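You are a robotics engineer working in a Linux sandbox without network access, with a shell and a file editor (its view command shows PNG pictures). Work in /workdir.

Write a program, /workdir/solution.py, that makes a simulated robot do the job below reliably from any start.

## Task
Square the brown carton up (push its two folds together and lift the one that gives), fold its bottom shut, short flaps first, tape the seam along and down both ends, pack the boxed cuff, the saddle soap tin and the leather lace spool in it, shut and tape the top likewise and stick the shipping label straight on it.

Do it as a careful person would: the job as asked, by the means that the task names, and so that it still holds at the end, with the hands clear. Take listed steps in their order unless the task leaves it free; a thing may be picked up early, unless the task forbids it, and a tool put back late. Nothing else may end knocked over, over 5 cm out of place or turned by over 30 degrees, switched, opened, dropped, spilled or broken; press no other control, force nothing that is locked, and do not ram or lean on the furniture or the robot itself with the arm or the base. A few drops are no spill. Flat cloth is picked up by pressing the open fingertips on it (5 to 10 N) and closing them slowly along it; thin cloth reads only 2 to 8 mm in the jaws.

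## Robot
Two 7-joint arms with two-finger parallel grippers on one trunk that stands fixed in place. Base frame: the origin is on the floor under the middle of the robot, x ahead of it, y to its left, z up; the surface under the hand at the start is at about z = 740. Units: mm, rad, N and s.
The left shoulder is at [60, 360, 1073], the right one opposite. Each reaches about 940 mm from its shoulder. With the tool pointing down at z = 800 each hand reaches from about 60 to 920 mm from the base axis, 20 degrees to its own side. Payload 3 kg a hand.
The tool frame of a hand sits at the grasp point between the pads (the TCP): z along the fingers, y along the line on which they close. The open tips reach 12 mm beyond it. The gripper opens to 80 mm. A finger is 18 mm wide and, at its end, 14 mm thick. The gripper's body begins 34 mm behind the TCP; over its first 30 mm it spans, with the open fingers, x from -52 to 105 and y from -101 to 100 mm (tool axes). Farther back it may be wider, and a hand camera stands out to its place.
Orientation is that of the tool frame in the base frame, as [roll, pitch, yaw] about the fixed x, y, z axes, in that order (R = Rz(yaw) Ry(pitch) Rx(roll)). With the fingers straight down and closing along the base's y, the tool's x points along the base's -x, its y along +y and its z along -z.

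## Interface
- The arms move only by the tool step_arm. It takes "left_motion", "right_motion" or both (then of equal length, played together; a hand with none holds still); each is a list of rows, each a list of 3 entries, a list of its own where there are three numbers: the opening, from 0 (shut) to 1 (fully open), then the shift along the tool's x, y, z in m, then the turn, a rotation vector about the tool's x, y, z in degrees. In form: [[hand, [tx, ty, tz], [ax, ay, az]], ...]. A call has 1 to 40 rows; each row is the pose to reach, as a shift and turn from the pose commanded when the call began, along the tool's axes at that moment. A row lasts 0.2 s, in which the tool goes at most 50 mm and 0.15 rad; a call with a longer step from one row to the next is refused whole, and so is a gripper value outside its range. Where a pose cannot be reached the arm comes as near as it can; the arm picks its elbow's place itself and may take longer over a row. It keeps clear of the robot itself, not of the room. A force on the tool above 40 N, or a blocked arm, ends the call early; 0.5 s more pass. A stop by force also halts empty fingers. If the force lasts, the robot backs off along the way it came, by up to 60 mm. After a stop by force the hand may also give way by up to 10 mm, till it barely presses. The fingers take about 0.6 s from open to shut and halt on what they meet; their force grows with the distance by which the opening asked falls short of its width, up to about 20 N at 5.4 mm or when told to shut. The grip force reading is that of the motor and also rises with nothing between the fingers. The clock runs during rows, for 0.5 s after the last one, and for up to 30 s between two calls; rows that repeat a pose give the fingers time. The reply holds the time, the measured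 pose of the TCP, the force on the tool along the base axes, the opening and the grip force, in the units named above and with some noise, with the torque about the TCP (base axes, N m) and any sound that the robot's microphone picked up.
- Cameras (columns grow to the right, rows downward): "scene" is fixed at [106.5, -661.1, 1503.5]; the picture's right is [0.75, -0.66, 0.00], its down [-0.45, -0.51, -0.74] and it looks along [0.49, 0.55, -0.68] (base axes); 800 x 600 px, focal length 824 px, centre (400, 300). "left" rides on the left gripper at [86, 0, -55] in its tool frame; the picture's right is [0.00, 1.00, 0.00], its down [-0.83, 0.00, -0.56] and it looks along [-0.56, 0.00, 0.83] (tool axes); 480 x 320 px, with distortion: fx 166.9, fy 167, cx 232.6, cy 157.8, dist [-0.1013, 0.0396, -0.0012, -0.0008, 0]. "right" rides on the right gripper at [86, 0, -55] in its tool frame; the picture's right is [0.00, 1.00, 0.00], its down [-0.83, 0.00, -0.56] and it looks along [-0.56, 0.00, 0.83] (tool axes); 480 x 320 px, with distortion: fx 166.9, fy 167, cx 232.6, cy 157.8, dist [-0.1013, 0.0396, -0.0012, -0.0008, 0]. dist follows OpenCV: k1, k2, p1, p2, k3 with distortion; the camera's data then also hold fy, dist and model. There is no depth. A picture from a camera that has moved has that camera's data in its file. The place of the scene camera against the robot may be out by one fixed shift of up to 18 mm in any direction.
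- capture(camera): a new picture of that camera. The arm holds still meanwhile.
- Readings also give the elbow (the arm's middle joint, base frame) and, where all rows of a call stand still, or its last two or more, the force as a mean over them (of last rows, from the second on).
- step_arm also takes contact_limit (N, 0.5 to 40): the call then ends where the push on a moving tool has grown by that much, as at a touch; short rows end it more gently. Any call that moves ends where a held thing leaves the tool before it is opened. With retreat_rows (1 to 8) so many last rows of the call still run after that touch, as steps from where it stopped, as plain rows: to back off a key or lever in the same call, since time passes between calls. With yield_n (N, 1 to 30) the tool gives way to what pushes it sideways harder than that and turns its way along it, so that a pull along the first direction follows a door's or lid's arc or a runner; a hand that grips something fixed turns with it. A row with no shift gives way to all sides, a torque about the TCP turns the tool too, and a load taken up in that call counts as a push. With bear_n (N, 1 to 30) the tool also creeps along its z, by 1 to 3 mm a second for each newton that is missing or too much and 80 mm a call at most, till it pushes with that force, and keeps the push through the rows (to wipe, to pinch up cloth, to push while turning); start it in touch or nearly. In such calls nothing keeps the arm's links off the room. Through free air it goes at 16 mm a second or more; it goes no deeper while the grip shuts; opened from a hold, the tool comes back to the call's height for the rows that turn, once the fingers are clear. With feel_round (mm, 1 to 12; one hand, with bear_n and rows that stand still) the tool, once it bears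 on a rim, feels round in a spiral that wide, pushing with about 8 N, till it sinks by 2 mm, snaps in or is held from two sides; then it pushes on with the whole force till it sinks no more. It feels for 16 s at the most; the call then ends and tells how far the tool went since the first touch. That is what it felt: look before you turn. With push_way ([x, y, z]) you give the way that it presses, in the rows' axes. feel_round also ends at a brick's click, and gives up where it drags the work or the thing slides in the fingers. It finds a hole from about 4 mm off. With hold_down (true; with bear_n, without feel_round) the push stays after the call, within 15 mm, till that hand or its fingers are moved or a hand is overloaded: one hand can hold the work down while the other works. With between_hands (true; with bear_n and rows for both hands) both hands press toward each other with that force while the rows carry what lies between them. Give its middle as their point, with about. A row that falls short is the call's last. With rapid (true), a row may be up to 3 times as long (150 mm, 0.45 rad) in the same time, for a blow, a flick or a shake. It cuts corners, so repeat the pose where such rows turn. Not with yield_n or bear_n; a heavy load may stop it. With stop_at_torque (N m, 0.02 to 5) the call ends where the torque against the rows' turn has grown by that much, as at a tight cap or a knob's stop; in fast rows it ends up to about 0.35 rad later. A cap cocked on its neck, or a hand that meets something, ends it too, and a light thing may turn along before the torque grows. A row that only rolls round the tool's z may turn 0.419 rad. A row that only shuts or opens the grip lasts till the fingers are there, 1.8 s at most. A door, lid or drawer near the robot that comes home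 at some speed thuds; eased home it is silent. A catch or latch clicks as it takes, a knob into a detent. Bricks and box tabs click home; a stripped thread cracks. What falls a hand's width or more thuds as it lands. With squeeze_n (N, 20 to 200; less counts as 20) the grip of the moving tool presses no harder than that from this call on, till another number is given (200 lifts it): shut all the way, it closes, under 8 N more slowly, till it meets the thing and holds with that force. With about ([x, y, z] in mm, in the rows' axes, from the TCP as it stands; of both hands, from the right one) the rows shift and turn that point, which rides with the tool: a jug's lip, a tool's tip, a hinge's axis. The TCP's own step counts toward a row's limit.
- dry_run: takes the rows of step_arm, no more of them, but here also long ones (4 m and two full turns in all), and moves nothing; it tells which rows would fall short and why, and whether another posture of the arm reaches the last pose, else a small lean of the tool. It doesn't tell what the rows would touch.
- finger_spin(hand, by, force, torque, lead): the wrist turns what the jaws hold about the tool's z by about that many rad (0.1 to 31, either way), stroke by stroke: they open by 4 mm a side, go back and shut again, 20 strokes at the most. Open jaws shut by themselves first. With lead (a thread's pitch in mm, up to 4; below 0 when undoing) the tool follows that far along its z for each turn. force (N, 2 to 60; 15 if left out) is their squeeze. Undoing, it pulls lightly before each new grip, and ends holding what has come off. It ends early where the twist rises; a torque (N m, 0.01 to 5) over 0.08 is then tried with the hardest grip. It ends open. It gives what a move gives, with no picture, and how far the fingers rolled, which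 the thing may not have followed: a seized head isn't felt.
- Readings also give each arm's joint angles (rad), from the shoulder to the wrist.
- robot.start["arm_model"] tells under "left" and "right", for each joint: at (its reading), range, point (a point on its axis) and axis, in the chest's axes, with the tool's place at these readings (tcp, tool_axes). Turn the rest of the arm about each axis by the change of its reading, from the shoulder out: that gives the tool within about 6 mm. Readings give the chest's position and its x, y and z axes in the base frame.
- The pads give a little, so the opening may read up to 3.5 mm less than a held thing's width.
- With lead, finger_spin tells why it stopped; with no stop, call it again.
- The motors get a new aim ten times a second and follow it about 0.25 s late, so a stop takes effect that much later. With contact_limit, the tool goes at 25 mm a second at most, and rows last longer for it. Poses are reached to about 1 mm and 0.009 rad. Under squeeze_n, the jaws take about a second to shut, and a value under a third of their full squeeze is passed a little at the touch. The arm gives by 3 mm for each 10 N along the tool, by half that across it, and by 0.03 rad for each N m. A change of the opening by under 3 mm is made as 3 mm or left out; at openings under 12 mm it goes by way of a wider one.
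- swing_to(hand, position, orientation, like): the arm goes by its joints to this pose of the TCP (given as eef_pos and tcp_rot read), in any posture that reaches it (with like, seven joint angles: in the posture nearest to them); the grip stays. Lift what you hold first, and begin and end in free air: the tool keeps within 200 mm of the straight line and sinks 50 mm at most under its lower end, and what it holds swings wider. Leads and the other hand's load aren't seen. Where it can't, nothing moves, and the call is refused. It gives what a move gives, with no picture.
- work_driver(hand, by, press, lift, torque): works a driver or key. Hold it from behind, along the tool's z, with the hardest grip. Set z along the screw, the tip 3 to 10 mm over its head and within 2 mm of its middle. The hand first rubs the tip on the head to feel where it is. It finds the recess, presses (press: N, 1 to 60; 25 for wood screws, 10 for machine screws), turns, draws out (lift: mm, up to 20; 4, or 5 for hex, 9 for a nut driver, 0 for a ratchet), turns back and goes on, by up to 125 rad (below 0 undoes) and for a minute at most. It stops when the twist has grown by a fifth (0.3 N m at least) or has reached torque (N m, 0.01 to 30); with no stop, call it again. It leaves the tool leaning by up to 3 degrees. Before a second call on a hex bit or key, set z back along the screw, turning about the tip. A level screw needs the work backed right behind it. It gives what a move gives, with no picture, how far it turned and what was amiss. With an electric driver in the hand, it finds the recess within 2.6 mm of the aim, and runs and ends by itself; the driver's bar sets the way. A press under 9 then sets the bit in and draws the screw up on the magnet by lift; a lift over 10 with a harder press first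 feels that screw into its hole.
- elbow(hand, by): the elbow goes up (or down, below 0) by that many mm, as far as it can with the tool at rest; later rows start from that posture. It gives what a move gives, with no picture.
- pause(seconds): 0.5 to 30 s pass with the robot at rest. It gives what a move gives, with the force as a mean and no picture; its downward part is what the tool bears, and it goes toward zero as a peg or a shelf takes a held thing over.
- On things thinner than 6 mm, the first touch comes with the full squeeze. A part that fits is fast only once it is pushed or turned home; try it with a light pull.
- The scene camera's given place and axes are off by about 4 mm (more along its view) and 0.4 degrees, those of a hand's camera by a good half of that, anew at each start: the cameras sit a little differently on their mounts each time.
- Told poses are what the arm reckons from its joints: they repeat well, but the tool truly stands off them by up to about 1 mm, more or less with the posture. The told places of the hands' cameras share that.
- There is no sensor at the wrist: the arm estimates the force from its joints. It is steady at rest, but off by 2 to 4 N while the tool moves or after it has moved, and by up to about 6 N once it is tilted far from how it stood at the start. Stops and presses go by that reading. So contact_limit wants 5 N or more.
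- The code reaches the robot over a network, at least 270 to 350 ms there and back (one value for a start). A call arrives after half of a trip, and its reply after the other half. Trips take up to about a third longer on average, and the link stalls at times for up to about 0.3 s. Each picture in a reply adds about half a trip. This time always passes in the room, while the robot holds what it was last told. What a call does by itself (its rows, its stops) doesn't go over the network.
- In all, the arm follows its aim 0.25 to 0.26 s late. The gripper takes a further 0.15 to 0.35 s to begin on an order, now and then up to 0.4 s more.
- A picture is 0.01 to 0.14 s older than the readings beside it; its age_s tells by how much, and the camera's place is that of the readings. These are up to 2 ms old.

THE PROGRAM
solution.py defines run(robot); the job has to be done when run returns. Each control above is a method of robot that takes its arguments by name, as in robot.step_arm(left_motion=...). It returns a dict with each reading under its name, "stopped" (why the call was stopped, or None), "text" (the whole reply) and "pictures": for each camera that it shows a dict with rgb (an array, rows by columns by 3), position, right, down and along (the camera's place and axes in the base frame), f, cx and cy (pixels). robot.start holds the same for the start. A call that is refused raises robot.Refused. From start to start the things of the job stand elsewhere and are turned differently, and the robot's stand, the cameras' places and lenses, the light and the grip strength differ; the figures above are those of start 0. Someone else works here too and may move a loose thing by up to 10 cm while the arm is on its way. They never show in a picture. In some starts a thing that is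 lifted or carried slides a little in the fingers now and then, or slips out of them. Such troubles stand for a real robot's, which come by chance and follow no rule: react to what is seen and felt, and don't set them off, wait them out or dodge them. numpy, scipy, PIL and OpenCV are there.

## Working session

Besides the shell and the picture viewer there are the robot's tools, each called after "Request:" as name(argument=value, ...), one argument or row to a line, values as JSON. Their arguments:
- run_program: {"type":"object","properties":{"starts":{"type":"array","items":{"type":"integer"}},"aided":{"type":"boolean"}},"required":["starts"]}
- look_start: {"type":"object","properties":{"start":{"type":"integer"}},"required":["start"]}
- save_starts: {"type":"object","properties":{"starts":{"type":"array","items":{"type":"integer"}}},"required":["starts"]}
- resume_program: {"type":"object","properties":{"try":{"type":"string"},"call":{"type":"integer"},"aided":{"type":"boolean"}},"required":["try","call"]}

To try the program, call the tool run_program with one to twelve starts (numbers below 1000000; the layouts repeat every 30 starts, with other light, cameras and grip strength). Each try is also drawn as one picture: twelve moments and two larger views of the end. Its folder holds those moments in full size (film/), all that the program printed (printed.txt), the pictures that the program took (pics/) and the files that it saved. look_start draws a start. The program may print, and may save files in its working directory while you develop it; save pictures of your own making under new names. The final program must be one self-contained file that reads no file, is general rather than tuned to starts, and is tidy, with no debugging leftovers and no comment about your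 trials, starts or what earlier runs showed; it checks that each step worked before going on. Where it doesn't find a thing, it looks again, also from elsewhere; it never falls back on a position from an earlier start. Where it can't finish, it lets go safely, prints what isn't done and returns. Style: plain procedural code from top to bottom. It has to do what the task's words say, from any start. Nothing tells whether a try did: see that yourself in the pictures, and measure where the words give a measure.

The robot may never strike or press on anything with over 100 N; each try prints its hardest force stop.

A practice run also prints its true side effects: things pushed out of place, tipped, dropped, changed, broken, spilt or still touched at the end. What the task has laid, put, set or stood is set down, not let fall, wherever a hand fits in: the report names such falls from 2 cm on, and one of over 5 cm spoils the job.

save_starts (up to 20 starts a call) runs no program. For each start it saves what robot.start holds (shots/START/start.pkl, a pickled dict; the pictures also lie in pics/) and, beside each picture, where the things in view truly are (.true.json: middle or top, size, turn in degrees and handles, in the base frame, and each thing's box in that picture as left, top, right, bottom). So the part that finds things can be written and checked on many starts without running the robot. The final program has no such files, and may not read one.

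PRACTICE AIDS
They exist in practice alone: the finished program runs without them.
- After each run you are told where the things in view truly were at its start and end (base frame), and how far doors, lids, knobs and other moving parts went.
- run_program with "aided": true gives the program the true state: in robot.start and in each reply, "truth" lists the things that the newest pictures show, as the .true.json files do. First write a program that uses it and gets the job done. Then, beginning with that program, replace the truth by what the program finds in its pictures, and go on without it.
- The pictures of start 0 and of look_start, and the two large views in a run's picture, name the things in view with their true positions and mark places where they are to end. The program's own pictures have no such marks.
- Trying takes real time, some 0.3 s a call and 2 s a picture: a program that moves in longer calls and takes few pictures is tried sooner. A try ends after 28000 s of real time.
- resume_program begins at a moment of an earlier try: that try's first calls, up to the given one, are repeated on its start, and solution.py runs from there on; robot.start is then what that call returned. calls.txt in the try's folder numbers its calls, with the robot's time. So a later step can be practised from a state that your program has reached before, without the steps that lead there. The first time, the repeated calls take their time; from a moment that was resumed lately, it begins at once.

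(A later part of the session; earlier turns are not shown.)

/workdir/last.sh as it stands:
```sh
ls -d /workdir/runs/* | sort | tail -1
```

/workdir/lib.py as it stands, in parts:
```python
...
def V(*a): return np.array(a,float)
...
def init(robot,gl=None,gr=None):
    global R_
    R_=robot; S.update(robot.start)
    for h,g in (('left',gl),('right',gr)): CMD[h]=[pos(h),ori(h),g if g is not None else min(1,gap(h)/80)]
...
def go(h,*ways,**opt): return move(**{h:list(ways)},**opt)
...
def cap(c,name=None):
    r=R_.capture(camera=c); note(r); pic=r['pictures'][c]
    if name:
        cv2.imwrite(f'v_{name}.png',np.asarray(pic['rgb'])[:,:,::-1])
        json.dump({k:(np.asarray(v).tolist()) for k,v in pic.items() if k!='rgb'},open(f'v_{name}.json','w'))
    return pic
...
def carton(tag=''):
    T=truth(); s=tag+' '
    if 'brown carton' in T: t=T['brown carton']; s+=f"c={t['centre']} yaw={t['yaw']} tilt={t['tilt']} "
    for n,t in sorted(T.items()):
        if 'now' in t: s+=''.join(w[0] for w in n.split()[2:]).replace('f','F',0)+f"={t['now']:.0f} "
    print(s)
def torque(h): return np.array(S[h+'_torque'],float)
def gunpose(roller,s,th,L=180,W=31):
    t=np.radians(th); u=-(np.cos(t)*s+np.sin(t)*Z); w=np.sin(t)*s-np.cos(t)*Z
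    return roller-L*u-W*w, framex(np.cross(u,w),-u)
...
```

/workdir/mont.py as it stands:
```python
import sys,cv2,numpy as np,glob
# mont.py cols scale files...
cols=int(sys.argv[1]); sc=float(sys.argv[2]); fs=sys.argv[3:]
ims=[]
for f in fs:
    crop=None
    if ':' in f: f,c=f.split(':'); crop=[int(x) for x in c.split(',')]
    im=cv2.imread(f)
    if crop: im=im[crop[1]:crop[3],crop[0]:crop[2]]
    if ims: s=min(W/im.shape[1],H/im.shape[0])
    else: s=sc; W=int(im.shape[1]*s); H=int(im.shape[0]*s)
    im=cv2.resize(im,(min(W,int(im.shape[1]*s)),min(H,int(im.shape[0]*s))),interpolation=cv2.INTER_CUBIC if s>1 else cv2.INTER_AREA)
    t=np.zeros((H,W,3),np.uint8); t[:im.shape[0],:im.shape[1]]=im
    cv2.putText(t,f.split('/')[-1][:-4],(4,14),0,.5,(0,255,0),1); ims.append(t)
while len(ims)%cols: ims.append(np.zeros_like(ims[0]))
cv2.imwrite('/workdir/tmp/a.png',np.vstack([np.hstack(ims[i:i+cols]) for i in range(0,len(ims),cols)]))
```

Request:
resume_program(
  try="021_start26",
  call=125,
  aided=true,
)

```text
start 26: the program ran to its end; ended at 312 s after 20 calls; force stops 1, the hardest at 47 N; side effects: order gun is still touched; picture: runs/024_start26/film.png
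truly, at the start (base frame, mm): brown carton middle [500.0, 95.0, 742.0], turned -90.0 degrees; boxed cuff middle [588.0, 428.0, 758.0], turned -116.0 degrees; brown carton inside top [455.0, 95.0, 818.0], turned -90.0 degrees; saddle soap tin middle [660.0, 239.0, 753.0], turned -30.0 degrees; leather lace spool middle [465.0, 386.0, 758.0], turned 152.0 degrees; shipping label middle [610.0, -365.0, 815.0], turned -90.0 degrees; brown carton back wall middle [500.0, -55.0, 751.0], turned to 178.0 degrees (shut 90.0, open 0.0); brown carton back bottom flap middle [411.0, -55.0, 751.0], turned to 0.0 degrees (shut 90.0, open 0.0); brown carton back top flap middle [589.0, -55.0, 751.0], turned to 0.0 degrees (shut 90.0, open 0.0); red tape gun middle [440.0, -381.0, 769.0], turned 90.0 degrees; brown carton front bottom flap middle [411.0, 95.0, 742.0], turned to 0.0 degrees (shut 90.0, open 0.0); brown carton front top flap middle [589.0, 95.0, 742.0], turned to 0.0 degrees (shut 90.0, open 0.0); brown carton left wall middle [500.0, 125.0, 748.0], turned to 2.0 degrees (shut 90.0, open 0.0); label feeder middle [636.0, -365.0, 777.0], turned -90.0 degrees; brown carton left bottom flap middle [415.0, 125.0, 748.0], turned to 0.0 degrees (shut 90.0, open 0.0); brown carton left top flap middle [585.0, 125.0, 748.0], turned to 0.0 degrees (shut 90.0, open 0.0)
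truly, at the end (base frame, mm): brown carton middle [496.0, 28.0, 866.0], turned 0.0 degrees; saddle soap tin middle [660.0, 239.0, 753.0], turned -30.0 degrees; shipping label middle [610.0, -365.0, 815.0], turned -90.0 degrees; red tape gun middle [352.0, 16.0, 1119.0], turned 48.0 degrees; brown carton back bottom flap middle [502.0, 143.0, 917.0], turned to 90.4 degrees (shut 90.0, open 0.0); brown carton back wall middle [502.0, 181.0, 866.0], turned to 92.6 degrees (shut 90.0, open 0.0); brown carton left bottom flap middle [430.0, 102.0, 912.0], turned to 92.4 degrees (shut 90.0, open 0.0); brown carton left wall middle [392.0, 104.0, 866.0], turned to 87.4 degrees (shut 90.0, open 0.0); brown carton front bottom flap middle [496.0, 66.0, 917.0], turned to 90.3 degrees (shut 90.0, open 0.0); brown carton back top flap middle [502.0, 180.0, 778.0], turned to 1.2 degrees (shut 90.0, open 0.0); brown carton left top flap middle [392.0, 104.0, 782.0], turned to -0.0 degrees (shut 90.0, open 0.0); brown carton right wall middle [606.0, 105.0, 866.0], turned to 87.4 degrees (shut 90.0, open 0.0); brown carton right top flap middle [606.0, 105.0, 782.0], turned to 0.0 degrees (shut 90.0, open 0.0); brown carton front top flap middle [496.0, 27.0, 778.0], turned to -0.7 degrees (shut 90.0, open 0.0)
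truly, parts that move: brown carton back wall turns from 90 (shut) to 0 (open) degrees: 178 at the start, 92.6 to 178 on the way, 92.6 at the end; brown carton back bottom flap turns from 90 (shut) to 0 (open) degrees: 0 at the start, 0 to 90.5 on the way, 90.4 at the end; brown carton back top flap turns from 90 (shut) to 0 (open) degrees: 0 at the start, 0 to 8.2 on the way, 1.2 at the end; brown carton front bottom flap turns from 90 (shut) to 0 (open) degrees: 0 at the start, 0 to 90.4 on the way, 90.3 at the end; brown carton front top flap turns from 90 (shut) to 0 (open) degrees: 0 at the start, -0.7 to 0.7 on the way, -0.7 at the end; brown carton left wall turns from 90 (shut) to 0 (open) degrees: 2 at the start, 2 to 87.4 on the way, 87.4 at the end; brown carton left bottom flap turns from 90 (shut) to 0 (open) degrees: 0 at the start, 0 to 92.4 on the way, 92.4 at the end; brown carton left top flap turns from 90 (shut) to 0 (open) degrees: 0 at the start, 0 to 0 on the way, -0 at the end
p=[399.4, 330.5, 1018.9] e=[-0.6, 0.5, -1.1] a=0.3 F=[-1.4, -0.5, -0.4] g=31.8 
[274] roll R p=[341.9, 103.4, 1075.0] e=[-1.2, 0.4, -1.2] a=0.8 F=[-0.6, 4.1, 4.8] g=22.6  |heard: rip, rip, rip, rip
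 c=[494.0, 26.0, 866.0] yaw=0.0 tilt=90 bbf=90 bw=93 fbf=90 lbf=92 ltf=-0 lw=87 rw=87 
[279] l L p=[540.2, 165.6, 959.8] e=[0.2, 0.6, -0.2] a=0.1 F=[1.5, 1.3, -3.6] g=63.8 
[282] l L p=[540.2, 165.3, 933.5] e=[0.2, 0.3, 7.5] a=0.2 F=[-2.8, 0.3, 22.8] g=63.8 
[285] edge R p=[273.4, 103.1, 1065.9] e=[-2.1, 0.1, -0.5] a=0.6 F=[-0.8, 3.7, 3.1] g=22.6  |heard: rip, rip
 bbf=90 btf=1 bw=93 fbf=90 lbf=92 ltf=-0 lw=87 rtf=0 rw=87 
[288] round R p=[250.0, 104.1, 1049.1] e=[-3.8, 1.1, 1.5] a=1.4 F=[-3.8, 3.0, 8.8] g=22.9 
 bbf=90 btf=1 bw=93 fbf=90 lbf=92 ltf=-0 lw=87 rtf=0 rw=87 
[292] down R p=[253.4, 104.0, 995.4] e=[-2.4, 1.0, 2.8] a=3.5 F=[-0.6, 3.4, 11.5] g=30.1  |heard: rip, rip
 bbf=90 btf=2 bw=93 fbf=90 lbf=92 ltf=-0 lw=87 rtf=0 rw=87 
[295] th45 R p=[277.8, 104.0, 1016.7] e=[-2.3, 1.0, 3.5] a=3.9 F=[-4.3, 2.9, 11.2] g=31.6 
 c=[494.0, 27.0, 866.0] yaw=0.0 tilt=90 bbf=90 btf=2 bw=93 fbf=90 ltf=-0 lw=87 rtf=0 rw=87 
[297] th55 R p=[305.2, 103.7, 1034.2] e=[-2.4, 0.7, 5.0] a=4.7 F=[-1.9, 3.2, 15.8] g=33.4  |heard: rip
 c=[494.0, 27.0, 866.0] yaw=0.0 tilt=90 bbf=90 btf=2 bw=93 fbf=90 ltf=-0 lw=87 rtf=0 rw=87 
[299] th65 R p=[335.0, 104.2, 1047.0] e=[-2.5, 1.2, 6.8] a=5.6 F=[-3.7, 2.1, 21.3] g=36.4 
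 c=[494.0, 27.0, 866.0] yaw=0.0 tilt=90 bbf=90 btf=2 bw=93 fbf=90 ltf=-0 lw=87 rtf=0 rw=87 
[301] th75 R p=[351.0, 105.9, 1060.0] e=[0.0, 0.0, 0.0] a=0.0 F=[-0.6, 4.7, 9.1] g=34.4  STOP:stopped in row 4 (right hand): the force on the tool passed its limit at 47 N (the reading
 c=[494.0, 28.0, 866.0] yaw=0.0 tilt=90 bbf=90 btf=2 bw=93 fbf=90 ltf=-0 lw=87 rtf=0 rw=87 
[304] away R p=[333.8, 103.0, 1042.5] e=[-0.1, 0.0, 11.6] a=6.6 F=[-6.0, -2.5, 31.5] g=45.3 
 bbf=90 btf=8 bw=93 fbf=90 lbf=92 ltf=-0 lw=87 rtf=0 rw=87 
[307] away R p=[318.2, 3.4, 1149.5] e=[4.3, 0.4, -1.4] a=2.8 F=[-1.4, 4.9, -1.5] g=26.6  |heard: snap
 bbf=90 btf=5 bw=93 fbf=90 lbf=92 ltf=-0 lw=87 rtf=0 rw=87 
SHORT: ['left hand out of reach, approached as far as the arm can: row 17 (row 17: joint 4, 7 at its end (1 is at the shoulder); short by 6.0 mm and 0.07 rad)', "left joints allow a turn about the tool's z of: [0.0, -5.934]", 'head pan, tilt: [0.07, 0.846]', 'stops so far: 5, the hardest at 51 N'] {'stopped': None, 't': 312.0, 'head pan, tilt': [0.07, 0.846], 'stops so far': '5, the hardest at 51 N'}
```

```bash
cd /workdir && d=$(./last.sh) && python mont.py 2 1.5 $d/v_a.png $d/v_b.png $d/v_c.png:250,130,550,380 $d/v_d.png:250,130,550,380
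```

```text
(no output)
```

View /workdir/tmp/a.png

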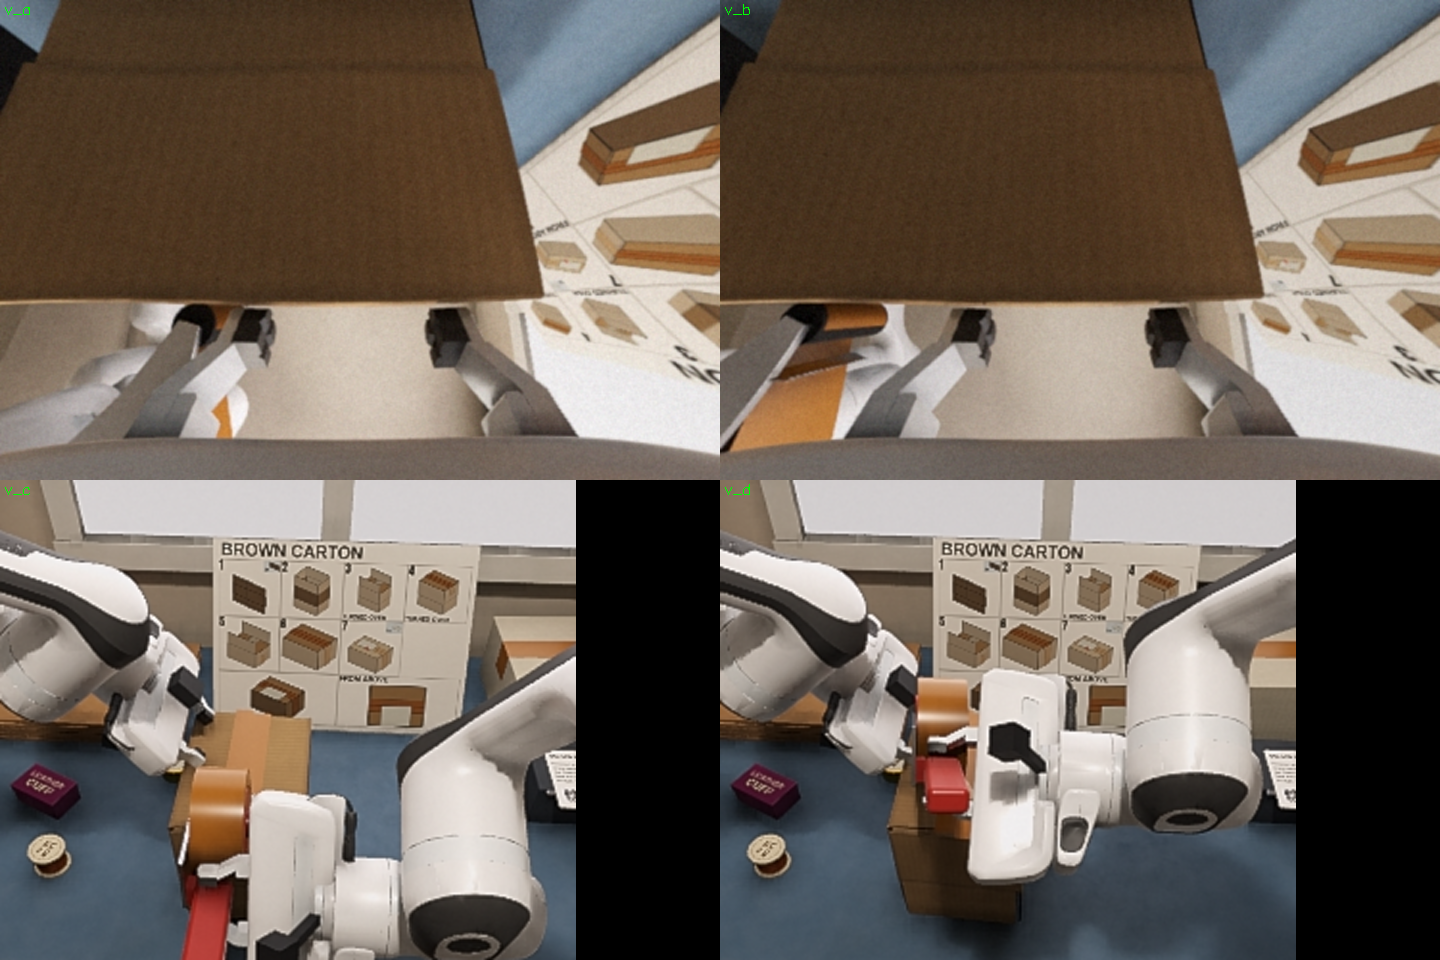

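```bash
cd /workdir; sed -n 125,135p runs/024_start26/calls.txt; cat > solution.py <<'EOF'
import sys; sys.path.insert(0,'/workdir')
from lib import *
def run(robot):
    init(robot,.8,0)
    c=V(498.5,103,919); s=-X
    CMD['left'][0]=V(540,165,927)
    e=c+V(-110,0,0)
    def g(a,h,th,tag,**o):
        go('right',gunpose(e+s*a+Z*h,s,th),hold=2,tag=tag,**{'v':6,'w':.05,**o}); print('   T',torque('right'))
    g(-5,9,40,'edge'); g(8,10,40,'past'); g(18,6,40,'past'); g(18,-12,38,'below'); g(8,-14,38,'in');cap('left','a')
    g(8,-55,38,'down'); cap('left','b')
    for th in (45,52,60,68): g(10,-55,th,f'th{th}')
    cap('left','c')
    g(20,-65,68,'away'); g(35,-75,68,'away'); g(60,-75,68,'away'); cap('left','d')
    go('right',gunpose(e+s*60+Z*50-Y*150,s,75),v=20,hold=2,tag='away'); cap('scene','e'); carton()
EOF
```

```text
125 264.3 s capture
126 264.9 s capture
127 267.5 s step_arm
128 274.4 s step_arm
129 274.8 s capture
130 279.3 s step_arm
131 281.8 s step_arm
132 282.2 s capture
133 285.4 s step_arm
134 288.3 s step_arm
135 288.8 s capture
```

Request:
resume_program(
  try="024_start26",
  call=132,
  aided=true,
)

```text
start 26: the program ran to its end; ended at 318 s after 19 calls; force stops 0; side effects: order carton back bottom is still touched; order gun is still touched; picture: runs/025_start26/film.png
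truly, at the start (base frame, mm): brown carton middle [500.0, 95.0, 742.0], turned -90.0 degrees; boxed cuff middle [588.0, 428.0, 758.0], turned -116.0 degrees; brown carton inside top [455.0, 95.0, 818.0], turned -90.0 degrees; saddle soap tin middle [660.0, 239.0, 753.0], turned -30.0 degrees; leather lace spool middle [465.0, 386.0, 758.0], turned 152.0 degrees; shipping label middle [610.0, -365.0, 815.0], turned -90.0 degrees; brown carton back wall middle [500.0, -55.0, 751.0], turned to 178.0 degrees (shut 90.0, open 0.0); brown carton back bottom flap middle [411.0, -55.0, 751.0], turned to 0.0 degrees (shut 90.0, open 0.0); brown carton back top flap middle [589.0, -55.0, 751.0], turned to 0.0 degrees (shut 90.0, open 0.0); red tape gun middle [440.0, -381.0, 769.0], turned 90.0 degrees; brown carton front bottom flap middle [411.0, 95.0, 742.0], turned to 0.0 degrees (shut 90.0, open 0.0); brown carton front top flap middle [589.0, 95.0, 742.0], turned to 0.0 degrees (shut 90.0, open 0.0); brown carton left wall middle [500.0, 125.0, 748.0], turned to 2.0 degrees (shut 90.0, open 0.0); label feeder middle [636.0, -365.0, 777.0], turned -90.0 degrees; brown carton left bottom flap middle [415.0, 125.0, 748.0], turned to 0.0 degrees (shut 90.0, open 0.0); brown carton left top flap middle [585.0, 125.0, 748.0], turned to 0.0 degrees (shut 90.0, open 0.0)
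truly, at the end (base frame, mm): brown carton middle [496.0, 27.0, 866.0], turned 0.0 degrees; boxed cuff middle [588.0, 428.0, 758.0], turned -116.0 degrees; brown carton inside top [496.0, 103.0, 911.0], turned 0.0 degrees; saddle soap tin middle [660.0, 239.0, 753.0], turned -30.0 degrees; leather lace spool middle [465.0, 385.0, 758.0], turned 153.0 degrees; brown carton back bottom flap middle [502.0, 142.0, 917.0], turned to 90.4 degrees (shut 90.0, open 0.0); red tape gun middle [338.0, -49.0, 1118.0], turned -8.0 degrees; brown carton back wall middle [502.0, 180.0, 866.0], turned to 92.5 degrees (shut 90.0, open 0.0); brown carton front bottom flap middle [496.0, 65.0, 917.0], turned to 90.3 degrees (shut 90.0, open 0.0); brown carton right wall middle [606.0, 103.0, 866.0], turned to 87.5 degrees (shut 90.0, open 0.0); brown carton left bottom flap middle [430.0, 102.0, 912.0], turned to 92.4 degrees (shut 90.0, open 0.0); brown carton back top flap middle [502.0, 179.0, 778.0], turned to 1.5 degrees (shut 90.0, open 0.0); brown carton left wall middle [392.0, 104.0, 866.0], turned to 87.5 degrees (shut 90.0, open 0.0); brown carton right top flap middle [606.0, 103.0, 781.0], turned to 0.0 degrees (shut 90.0, open 0.0); brown carton front top flap middle [496.0, 27.0, 778.0], turned to 0.1 degrees (shut 90.0, open 0.0); brown carton left top flap middle [392.0, 104.0, 782.0], turned to -0.0 degrees (shut 90.0, open 0.0)
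truly, parts that move: brown carton back wall turns from 90 (shut) to 0 (open) degrees: 178 at the start, 92.5 to 178 on the way, 92.5 at the end; brown carton back bottom flap turns from 90 (shut) to 0 (open) degrees: 0 at the start, 0 to 90.4 on the way, 90.4 at the end; brown carton back top flap turns from 90 (shut) to 0 (open) degrees: 0 at the start, 0 to 1.6 on the way, 1.5 at the end; brown carton front bottom flap turns from 90 (shut) to 0 (open) degrees: 0 at the start, 0 to 90.4 on the way, 90.3 at the end; brown carton front top flap turns from 90 (shut) to 0 (open) degrees: 0 at the start, 0 to 0.7 on the way, 0.1 at the end; brown carton left wall turns from 90 (shut) to 0 (open) degrees: 2 at the start, 2 to 87.5 on the way, 87.5 at the end; brown carton left bottom flap turns from 90 (shut) to 0 (open) degrees: 0 at the start, 0 to 92.4 on the way, 92.4 at the end; brown carton left top flap turns from 90 (shut) to 0 (open) degrees: 0 at the start, 0 to 0 on the way, -0 at the end
[286] edge R p=[275.1, 103.1, 1068.2] e=[-0.4, 0.1, 0.8] a=0.7 F=[-0.1, 5.3, 5.1] g=22.6  |heard: rip, rip
   T [-0.34 -0.25 -0.29]
[288] past R p=[262.4, 102.8, 1068.0] e=[-0.1, -0.2, -0.4] a=2.0 F=[-0.1, 3.7, -2.0] g=21.9 
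   T [-0.31  0.35 -0.46]
[290] past R p=[252.4, 102.7, 1065.6] e=[-0.1, -0.3, 1.2] a=1.4 F=[0.5, 3.3, -3.2] g=21.9 
   T [-0.32  0.34 -0.31]
[292] below R p=[246.3, 102.9, 1043.3] e=[-1.4, -0.1, 1.1] a=1.5 F=[0.1, 5.0, -2.2] g=21.9 
   T [-0.39  0.29 -0.41]
[294] in R p=[256.4, 102.9, 1041.0] e=[-1.3, -0.1, 0.8] a=1.6 F=[-1.6, 5.0, -2.8] g=21.9 
   T [-0.38  0.55 -0.43]
[297] down R p=[255.8, 103.0, 1000.3] e=[-1.9, 0.0, 1.1] a=1.3 F=[-1.1, 5.4, -2.8] g=21.9 
   T [-0.34  0.51 -0.49]
[300] th45 R p=[271.5, 102.2, 1013.7] e=[-1.6, -0.8, 0.5] a=1.1 F=[-1.8, 3.7, -2.6] g=21.9 
   T [-0.42  0.41 -0.79]
[302] th52 R p=[290.9, 102.9, 1025.0] e=[-1.2, -0.1, 0.1] a=1.2 F=[-3.5, 3.3, -1.9] g=21.9  |heard: snap
   T [-0.5   0.28 -0.9 ]
[304] th60 R p=[311.2, 103.9, 1036.4] e=[-4.1, 0.9, 1.0] a=2.2 F=[-10.4, 3.4, 1.5] g=22.1 
   T [-0.52  0.87 -0.79]
[306] th68 R p=[334.1, 104.6, 1047.1] e=[-5.7, 1.6, 4.6] a=2.1 F=[-14.3, 5.4, 12.8] g=22.9 
   T [-0.29  0.9  -0.52]
[309] away R p=[324.1, 104.9, 1037.7] e=[-5.7, 1.9, 5.2] a=1.7 F=[-14.8, 4.6, 13.8] g=22.9 
   T [-0.33  0.77 -0.36]
[311] away R p=[311.0, 103.9, 1025.5] e=[-3.8, 0.9, 3.0] a=1.3 F=[-9.6, 4.5, 6.8] g=22.1 
   T [-0.37  0.4  -0.35]
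[313] away R p=[288.6, 102.6, 1022.8] e=[-1.2, -0.4, 0.3] a=1.2 F=[-0.3, 3.9, -2.9] g=22.1 
   T [-0.05  0.22 -0.58]
[317] away R p=[311.9, -47.3, 1151.3] e=[0.0, -0.3, 0.4] a=1.2 F=[-1.7, 4.5, -2.9] g=21.9 
 c=[496.0, 27.0, 866.0] yaw=0.0 tilt=90 bbf=90 btf=2 bw=92 fbf=90 ftf=0 lbf=92 ltf=-0 lw=88 rtf=0 rw=88
```

```bash
cd /workdir && d=$(./last.sh) && head -8 $d/printed.txt; python mont.py 3 1.1 $d/v_a.png $d/v_b.png $d/v_c.png $d/v_d.png $d/v_e.png:280,200,500,380
```

```text
[286] edge R p=[275.1, 103.1, 1068.2] e=[-0.4, 0.1, 0.8] a=0.7 F=[-0.1, 5.3, 5.1] g=22.6  |heard: rip, rip
   T [-0.34 -0.25 -0.29]
[288] past R p=[262.4, 102.8, 1068.0] e=[-0.1, -0.2, -0.4] a=2.0 F=[-0.1, 3.7, -2.0] g=21.9 
   T [-0.31  0.35 -0.46]
[290] past R p=[252.4, 102.7, 1065.6] e=[-0.1, -0.3, 1.2] a=1.4 F=[0.5, 3.3, -3.2] g=21.9 
   T [-0.32  0.34 -0.31]
[292] below R p=[246.3, 102.9, 1043.3] e=[-1.4, -0.1, 1.1] a=1.5 F=[0.1, 5.0, -2.2] g=21.9 
   T [-0.39  0.29 -0.41]
```

View /workdir/tmp/a.png

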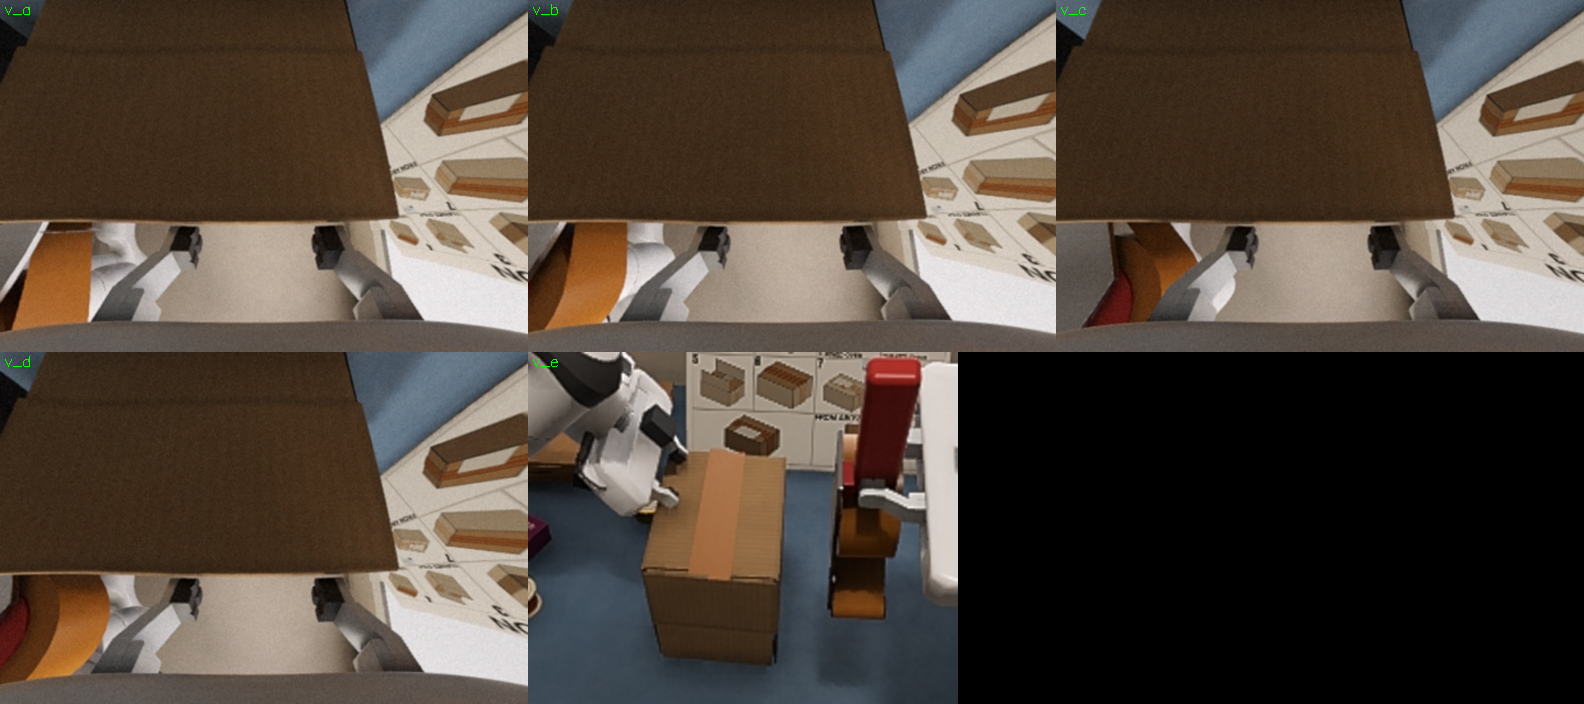

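```bash
cd /workdir; cat > solution.py <<'EOF'
import sys; sys.path.insert(0,'/workdir')
from lib import *
def run(robot):
    init(robot,.8,0)
    c=V(498.5,103,919); s=-X
    CMD['left'][0]=V(540,165,927)
    e=V(390,103,919)
    def g(a,h,th,tag,**o):
        go('right',gunpose(e+s*a+Z*h,s,th),hold=2,tag=tag,**{'v':6,'w':.05,**o}); print('   T',torque('right'))
    g(-5,9,40,'edge'); g(8,9,40,'past'); g(14,4,38,'past'); g(13,-4,36,'below'); g(8,-8,36,'in'); g(4,-12,36,'in'); g(1,-16,36,'in'); g(1,-30,36,'down')
    g(1,-58,36,'down')
    for th in (42,48,54): g(4,-58,th,f'th{th}')
    g(40,-58,54,'away')
    go('right',gunpose(e+s*60+Z*50-Y*150,s,75),v=20,hold=2,tag='away'); cap('scene','e'); carton()
EOF
```

```text
(no output)
```

Request:
resume_program(
  try="024_start26",
  call=132,
  aided=true,
)

```text
start 26: the program ran to its end; ended at 314 s after 15 calls; force stops 0; side effects: order carton back bottom is still touched; order gun is still touched; picture: runs/026_start26/film.png
truly, at the start (base frame, mm): brown carton middle [500.0, 95.0, 742.0], turned -90.0 degrees; boxed cuff middle [588.0, 428.0, 758.0], turned -116.0 degrees; brown carton inside top [455.0, 95.0, 818.0], turned -90.0 degrees; saddle soap tin middle [660.0, 239.0, 753.0], turned -30.0 degrees; leather lace spool middle [465.0, 386.0, 758.0], turned 152.0 degrees; shipping label middle [610.0, -365.0, 815.0], turned -90.0 degrees; brown carton back wall middle [500.0, -55.0, 751.0], turned to 178.0 degrees (shut 90.0, open 0.0); brown carton back bottom flap middle [411.0, -55.0, 751.0], turned to 0.0 degrees (shut 90.0, open 0.0); brown carton back top flap middle [589.0, -55.0, 751.0], turned to 0.0 degrees (shut 90.0, open 0.0); red tape gun middle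 [440.0, -381.0, 769.0], turned 90.0 degrees; brown carton front bottom flap middle [411.0, 95.0, 742.0], turned to 0.0 degrees (shut 90.0, open 0.0); brown carton front top flap middle [589.0, 95.0, 742.0], turned to 0.0 degrees (shut 90.0, open 0.0); brown carton left wall middle [500.0, 125.0, 748.0], turned to 2.0 degrees (shut 90.0, open 0.0); label feeder middle [636.0, -365.0, 777.0], turned -90.0 degrees; brown carton left bottom flap middle [415.0, 125.0, 748.0], turned to 0.0 degrees (shut 90.0, open 0.0); brown carton left top flap middle [585.0, 125.0, 748.0], turned to 0.0 degrees (shut 90.0, open 0.0)
truly, at the end (base frame, mm): brown carton middle [496.0, 26.0, 866.0], turned 0.0 degrees; boxed cuff middle [588.0, 428.0, 758.0], turned -116.0 degrees; brown carton inside top [496.0, 103.0, 911.0], turned 0.0 degrees; saddle soap tin middle [660.0, 239.0, 753.0], turned -30.0 degrees; leather lace spool middle [465.0, 385.0, 758.0], turned 153.0 degrees; shipping label middle [610.0, -365.0, 815.0], turned -90.0 degrees; brown carton back bottom flap middle [502.0, 142.0, 917.0], turned to 90.4 degrees (shut 90.0, open 0.0); red tape gun middle [339.0, -48.0, 1117.0], turned -6.0 degrees; brown carton back wall middle [502.0, 180.0, 866.0], turned to 92.5 degrees (shut 90.0, open 0.0); brown carton front bottom flap middle [496.0, 65.0, 917.0], turned to 90.2 degrees (shut 90.0, open 0.0); brown carton right wall middle [606.0, 104.0, 866.0], turned to 87.5 degrees (shut 90.0, open 0.0); brown carton left bottom flap middle [430.0, 101.0, 912.0], turned to 92.4 degrees (shut 90.0, open 0.0); brown carton back top flap middle [502.0, 179.0, 778.0], turned to 1.8 degrees (shut 90.0, open 0.0); brown carton left wall middle [392.0, 103.0, 866.0], turned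 to 87.5 degrees (shut 90.0, open 0.0); brown carton right top flap middle [606.0, 103.0, 781.0], turned to 0.0 degrees (shut 90.0, open 0.0); brown carton front top flap middle [496.0, 26.0, 778.0], turned to -0.1 degrees (shut 90.0, open 0.0)
truly, parts that move: brown carton back wall turns from 90 (shut) to 0 (open) degrees: 178 at the start, 92.5 to 178 on the way, 92.5 at the end; brown carton back bottom flap turns from 90 (shut) to 0 (open) degrees: 0 at the start, 0 to 90.4 on the way, 90.4 at the end; brown carton back top flap turns from 90 (shut) to 0 (open) degrees: 0 at the start, 0 to 1.8 on the way, 1.8 at the end; brown carton front bottom flap turns from 90 (shut) to 0 (open) degrees: 0 at the start, 0 to 90.4 on the way, 90.2 at the end; brown carton front top flap turns from 90 (shut) to 0 (open) degrees: 0 at the start, -0.1 to 0 on the way, -0.1 at the end; brown carton left wall turns from 90 (shut) to 0 (open) degrees: 2 at the start, 2 to 87.5 on the way, 87.5 at the end; brown carton left bottom flap turns from 90 (shut) to 0 (open) degrees: 0 at the start, 0 to 92.4 on the way, 92.4 at the end; brown carton left top flap turns from 90 (shut) to 0 (open) degrees: 0 at the start, 0 to 0 on the way, -0 at the end
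[286] edge R p=[276.2, 103.1, 1068.8] e=[-0.8, 0.1, 1.4] a=1.0 F=[-0.1, 4.9, 3.9] g=22.6  |heard: rip, rip
   T [-0.29 -0.08 -0.31]
[288] past R p=[263.5, 102.9, 1067.3] e=[-0.5, -0.1, -0.1] a=2.2 F=[0.1, 3.8, -2.3] g=21.9 
   T [-0.35  0.36 -0.49]
[290] past R p=[252.4, 102.9, 1059.5] e=[-0.8, -0.1, 1.3] a=1.2 F=[0.3, 3.4, -3.3] g=21.9 
   T [-0.3   0.41 -0.3 ]
[292] below R p=[248.2, 102.7, 1047.0] e=[-1.4, -0.3, 1.1] a=1.5 F=[0.2, 4.6, -3.4] g=21.9 
   T [-0.27  0.4  -0.43]
[293] in R p=[252.5, 103.6, 1042.8] e=[-2.1, 0.6, 0.9] a=1.9 F=[-4.2, 3.7, -1.9] g=21.9  |heard: rip
   T [-0.34  0.71 -0.41]
[295] in R p=[255.9, 103.0, 1039.3] e=[-2.7, 0.0, 1.4] a=2.3 F=[-6.9, 3.7, -2.6] g=22.1 
   T [-0.32  1.07 -0.64]
[296] in R p=[258.2, 103.3, 1034.7] e=[-3.4, 0.3, 0.8] a=2.4 F=[-7.4, 4.9, -0.1] g=22.3  |heard: rip
   T [-0.42  1.04 -0.63]
[298] down R p=[258.1, 103.0, 1021.3] e=[-3.5, 0.0, 1.4] a=2.1 F=[-7.2, 4.4, -1.9] g=22.3 
   T [-0.16  1.19 -0.79]
[301] down R p=[258.3, 103.4, 992.7] e=[-3.3, 0.4, 0.8] a=2.3 F=[-7.7, 4.4, -0.7] g=22.3  |heard: rip
   T [-0.38  1.02 -0.92]
[303] th42 R p=[270.4, 102.5, 1005.2] e=[-2.6, -0.5, 0.7] a=1.3 F=[-3.3, 3.6, -2.7] g=22.2 
   T [-0.38  0.63 -0.84]
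[305] th48 R p=[285.8, 102.3, 1015.6] e=[-2.8, -0.7, 0.1] a=1.3 F=[-4.0, 2.6, -1.3] g=22.2  |heard: snap
   T [-0.53  0.51 -0.93]
[307] th54 R p=[300.1, 104.2, 1026.4] e=[-5.2, 1.2, 1.6] a=1.8 F=[-11.9, 4.7, 3.8] g=22.3 
   T [-0.52  0.93 -0.7 ]
[309] away R p=[267.9, 102.6, 1025.9] e=[-1.4, -0.4, 1.1] a=1.1 F=[-2.0, 3.9, -2.9] g=21.9 
   T [-0.09  0.35 -0.59]
[313] away R p=[313.0, -46.7, 1151.8] e=[-0.4, 0.3, 0.9] a=1.2 F=[-0.4, 4.7, -2.8] g=21.9 
 c=[496.0, 26.0, 866.0] yaw=0.0 tilt=90 bbf=90 btf=2 bw=92 fbf=90 ftf=-0 lbf=92 lw=88 rtf=0 rw=88
```

```bash
cd /workdir && d=$(./last.sh) && head -6 $d/printed.txt; python mont.py 1 3 $d/v_e.png:280,200,500,380
```

```text
[286] edge R p=[276.2, 103.1, 1068.8] e=[-0.8, 0.1, 1.4] a=1.0 F=[-0.1, 4.9, 3.9] g=22.6  |heard: rip, rip
   T [-0.29 -0.08 -0.31]
[288] past R p=[263.5, 102.9, 1067.3] e=[-0.5, -0.1, -0.1] a=2.2 F=[0.1, 3.8, -2.3] g=21.9 
   T [-0.35  0.36 -0.49]
[290] past R p=[252.4, 102.9, 1059.5] e=[-0.8, -0.1, 1.3] a=1.2 F=[0.3, 3.4, -3.3] g=21.9 
   T [-0.3   0.41 -0.3 ]
```

View /workdir/tmp/a.png

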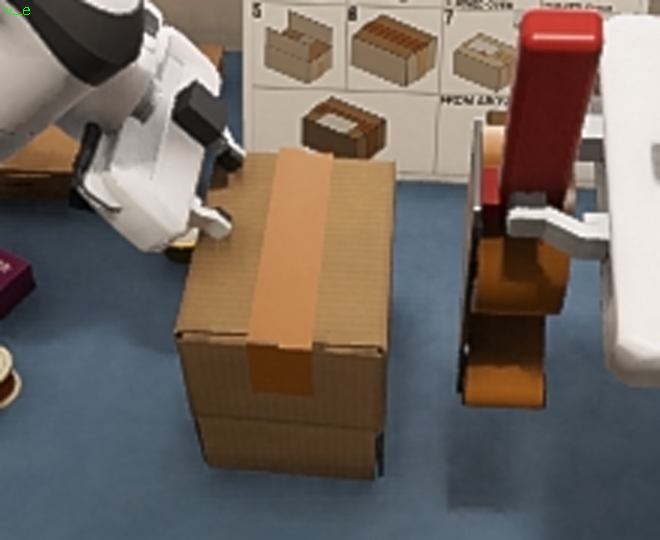

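```bash
cd /workdir
cat tmp/layouts.py; python tmp/layouts.py; ls -t tmp | head -3
```

```text
import json,glob,cv2,numpy as np,pickle
tiles=[]
for i in range(30):
    T={}
    for c in ['scene','left','right']:
        for t in json.load(open(f'shots/{i}/pics/000_{c}.true.json'))['things']: T[t['name']]=t
    im=np.full((300,400,3),255,np.uint8)
    P=lambda x,y:(int(200-y*0.28),int(300-(x-50)*0.28))
    def rect(c,s,yaw,col):
        a=np.radians(yaw);u=np.array([np.cos(a),np.sin(a)]);v=np.array([-u[1],u[0]])
        pts=[P(*(np.array(c[:2])+i*u*s[0]/2+j*v*s[1]/2)) for i,j in[(1,1),(1,-1),(-1,-1),(-1,1)]]
        cv2.polylines(im,[np.array(pts)],True,col,1)
    for n,t in T.items():
        if 'wall' in n or 'flap' in n or n=='brown carton': continue
        if n=='brown carton inside':
            a=np.radians(t['yaw']);u=np.array([np.cos(a),np.sin(a)]);v=np.array([-u[1],u[0]])
            c=np.array(t['top'][:2])+v*44.5+u*75
            rect(c,(360,255),t['yaw'],(0,100,200)); cv2.arrowedLine(im,P(*c),P(*(c+u*100)),(0,0,255),1)
            print(i,'carton',c.round(),t['yaw'],'gun',T.get('red tape gun',{}).get('centre'),T.get('red tape gun',{}).get('yaw'),'label',T.get('shipping label',{}).get('centre'),T.get('shipping label',{}).get('yaw'),'leaf',T.get('carton leaflet',{}).get('centre'), 'cam',json.load(open(f'shots/{i}/pics/000_scene.json'))['position'])
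            continue
        rect(t['centre'],t['size'],t['yaw'],(0,0,0) if 'gun' not in n else (0,0,255))
    for y in(360,-360): cv2.circle(im,P(60,y),4,(255,0,0),-1)
    cv2.putText(im,str(i),(5,20),0,.6,(0,128,0),2)
    cv2.rectangle(im,(0,0),(399,299),(128,128,128),1)
    tiles.append(im)
cv2.imwrite('tmp/lay.png',np.vstack([np.hstack(tiles[k*5:k*5+5]) for k in range(6)]))
names=set()
for f in glob.glob('shots/*/pics/*.true.json'):
    for t in json.load(open(f))['things']: names.add((t['name'],str(t.get('size'))))
print(names)
0 carton [561. -40.] -95.0 gun None None label [578.0, -450.0, 815.0] -109.0 leaf None cam [106.5, -661.1, 1503.5]
1 carton [432.  54.] -115.0 gun None None label [515.0, -341.0, 815.0] -81.0 leaf [835.0, 0.0, 873.0] cam [134.7, 75.8, 2124.2]
2 carton [400.  20.] -90.0 gun None None label [510.0, -365.0, 815.0] -90.0 leaf [769.0, -15.0, 873.0] cam [62.8, -46.3, 1785.8]
3 carton [503. 100.] -88.0 gun None None label [572.0, -289.0, 815.0] -110.0 leaf [794.0, 74.0, 873.0] cam [-76.5, 18.7, 1495.6]
4 carton [429.  -5.] -108.0 gun [333.0, -366.0, 769.0] 74.0 label [513.0, -381.0, 815.0] -102.0 leaf [739.0, -21.0, 873.0] cam [-80.6, -3.8, 1488.2]
5 carton [519.  98.] 23.0 gun [466.0, -352.0, 769.0] 83.0 label [643.0, -320.0, 815.0] -124.0 leaf None cam [-78.4, 8.8, 1491.2]
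6 carton [400. -80.] -90.0 gun None None label [510.0, -465.0, 815.0] -90.0 leaf [769.0, -115.0, 873.0] cam [23.3, -708.2, 1428.8]
7 carton [450.  70.] -90.0 gun [390.0, -331.0, 769.0] 90.0 label [560.0, -315.0, 815.0] -90.0 leaf [819.0, 35.0, 873.0] cam [107.4, 420.1, 2124.7]
8 carton [482. -84.] -62.0 gun None None label [572.0, -375.0, 815.0] -64.0 leaf [827.0, -89.0, 873.0] cam [-23.9, -625.5, 1485.8]
9 carton [414.  64.] -87.0 gun [387.0, -314.0, 769.0] 83.0 label [545.0, -349.0, 815.0] -94.0 leaf [712.0, 1.0, 873.0] cam [187.9, 38.7, 1823.9]
10 carton [ 505. -147.] -108.0 gun None None label [606.0, -406.0, 815.0] -94.0 leaf [814.0, -89.0, 873.0] cam [187.5, 127.4, 1813.8]
11 carton [428. -39.] -162.0 gun [340.0, -381.0, 769.0] 90.0 label [510.0, -365.0, 815.0] -90.0 leaf [769.0, -15.0, 873.0] cam [32.4, -20.5, 2075.7]
12 carton [372. 127.] -97.0 gun None None label [455.0, -283.0, 815.0] -88.0 leaf [760.0, 79.0, 873.0] cam [-78.3, 8.6, 1491.3]
13 carton [407. -47.] -92.0 gun None None label [591.0, -433.0, 815.0] -124.0 leaf [792.0, -54.0, 873.0] cam [-79.2, 1.4, 1489.8]
14 carton [423.  -6.] -59.0 gun [347.0, -381.0, 769.0] 93.0 label [512.0, -330.0, 815.0] -68.0 leaf [757.0, -13.0, 873.0] cam [141.2, 191.1, 1741.5]
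15 carton [478.  18.] -90.0 gun None None label [524.0, -328.0, 815.0] -100.0 leaf None cam [252.8, -546.7, 1569.9]
16 carton [435.  29.] -111.0 gun None None label [510.0, -365.0, 815.0] -90.0 leaf [769.0, -15.0, 873.0] cam [115.1, 269.6, 1762.2]
17 carton [460. 117.] -69.0 gun [299.0, -264.0, 769.0] 91.0 label [499.0, -350.0, 815.0] -59.0 leaf [740.0, 31.0, 873.0] cam [-78.0, 7.4, 1491.6]
18 carton [511. -60.] -75.0 gun None None label [536.0, -466.0, 815.0] -100.0 leaf [816.0, -84.0, 873.0] cam [-80.8, -12.3, 1488.9]
19 carton [456. -17.] -90.0 gun [342.0, -359.0, 769.0] 88.0 label [499.0, -390.0, 815.0] -71.0 leaf [715.0, -77.0, 873.0] cam [168.2, 44.6, 1812.5]
20 carton [420.  64.] -91.0 gun None None label [547.0, -240.0, 815.0] -86.0 leaf [791.0, 25.0, 873.0] cam [32.3, 147.4, 1743.1]
21 carton [491.  92.] -136.0 gun [456.0, -368.0, 769.0] 71.0 label [637.0, -308.0, 815.0] -75.0 leaf None cam [243.7, 19.6, 1806.6]
22 carton [400.  20.] -90.0 gun None None label [510.0, -365.0, 815.0] -90.0 leaf [769.0, -15.0, 873.0] cam [91.2, 180.4, 1754.0]
23 carton [448.  63.] -85.0 gun None None label [572.0, -224.0, 815.0] -108.0 leaf [809.0, 51.0, 873.0] cam [-8.5, 609.6, 1439.5]
24 carton [373.  76.] -94.0 gun None None label [510.0, -365.0, 815.0] -90.0 leaf [769.0, -15.0, 873.0] cam [71.0, 281.0, 1785.2]
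25 carton [400. -30.] -90.0 gun None None label [510.0, -415.0, 815.0] -90.0 leaf [769.0, -65.0, 873.0] cam [100.1, 17.4, 1787.6]
26 carton [500.  20.] -90.0 gun [440.0, -381.0, 769.0] 90.0 label [610.0, -365.0, 815.0] -90.0 leaf None cam [-73.1, 6.2, 1497.8]
27 carton [400. -30.] -90.0 gun None None label [510.0, -415.0, 815.0] -90.0 leaf [769.0, -65.0, 873.0] cam [-79.4, -2.8, 1489.5]
28 carton [450. -30.] -90.0 gun None None label [560.0, -415.0, 815.0] -90.0 leaf [819.0, -65.0, 873.0] cam [246.4, 143.7, 1805.4]
29 carton [448.  12.] -113.0 gun None None label [515.0, -401.0, 815.0] -86.0 leaf [759.0, -17.0, 873.0] cam [-78.5, -0.7, 1490.5]
{('brown carton back top flap', 'None'), ('brown carton left bottom flap', 'None'), ('carton leaflet', '[420.0, 193.0, 265.0]'), ('brown carton front bottom flap', 'None'), ('taped parcel', '[300.0, 200.0, 120.0]'), ('shipping label', '[76.0, 114.0, 0.0]'), ('brown carton', '[210.0, 101.0, 4.0]'), ('label feeder', '[120.0, 118.0, 75.0]'), ('brown carton left wall', 'None'), ('brown carton front top flap', 'None'), ('card bundle', '[365.0, 248.0, 42.0]'), ('brown carton left top flap', 'None'), ('brown carton right top flap', 'None'), ('brown carton right wall', 'None'), ('brown carton inside', '[198.0, 138.0]'), ('boxed cuff', '[85.0, 55.0, 36.0]'), ('red tape gun', '[307.0, 125.0, 58.0]'), ('saddle soap tin', '[54.0, 54.0, 27.0]'), ('brown carton back wall', 'None'), ('brown carton back bottom flap', 'None'), ('brown carton right bottom flap', 'None'), ('leather lace spool', '[50.0, 50.0, 36.0]')}
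lay.png
a.png
layouts.py
```

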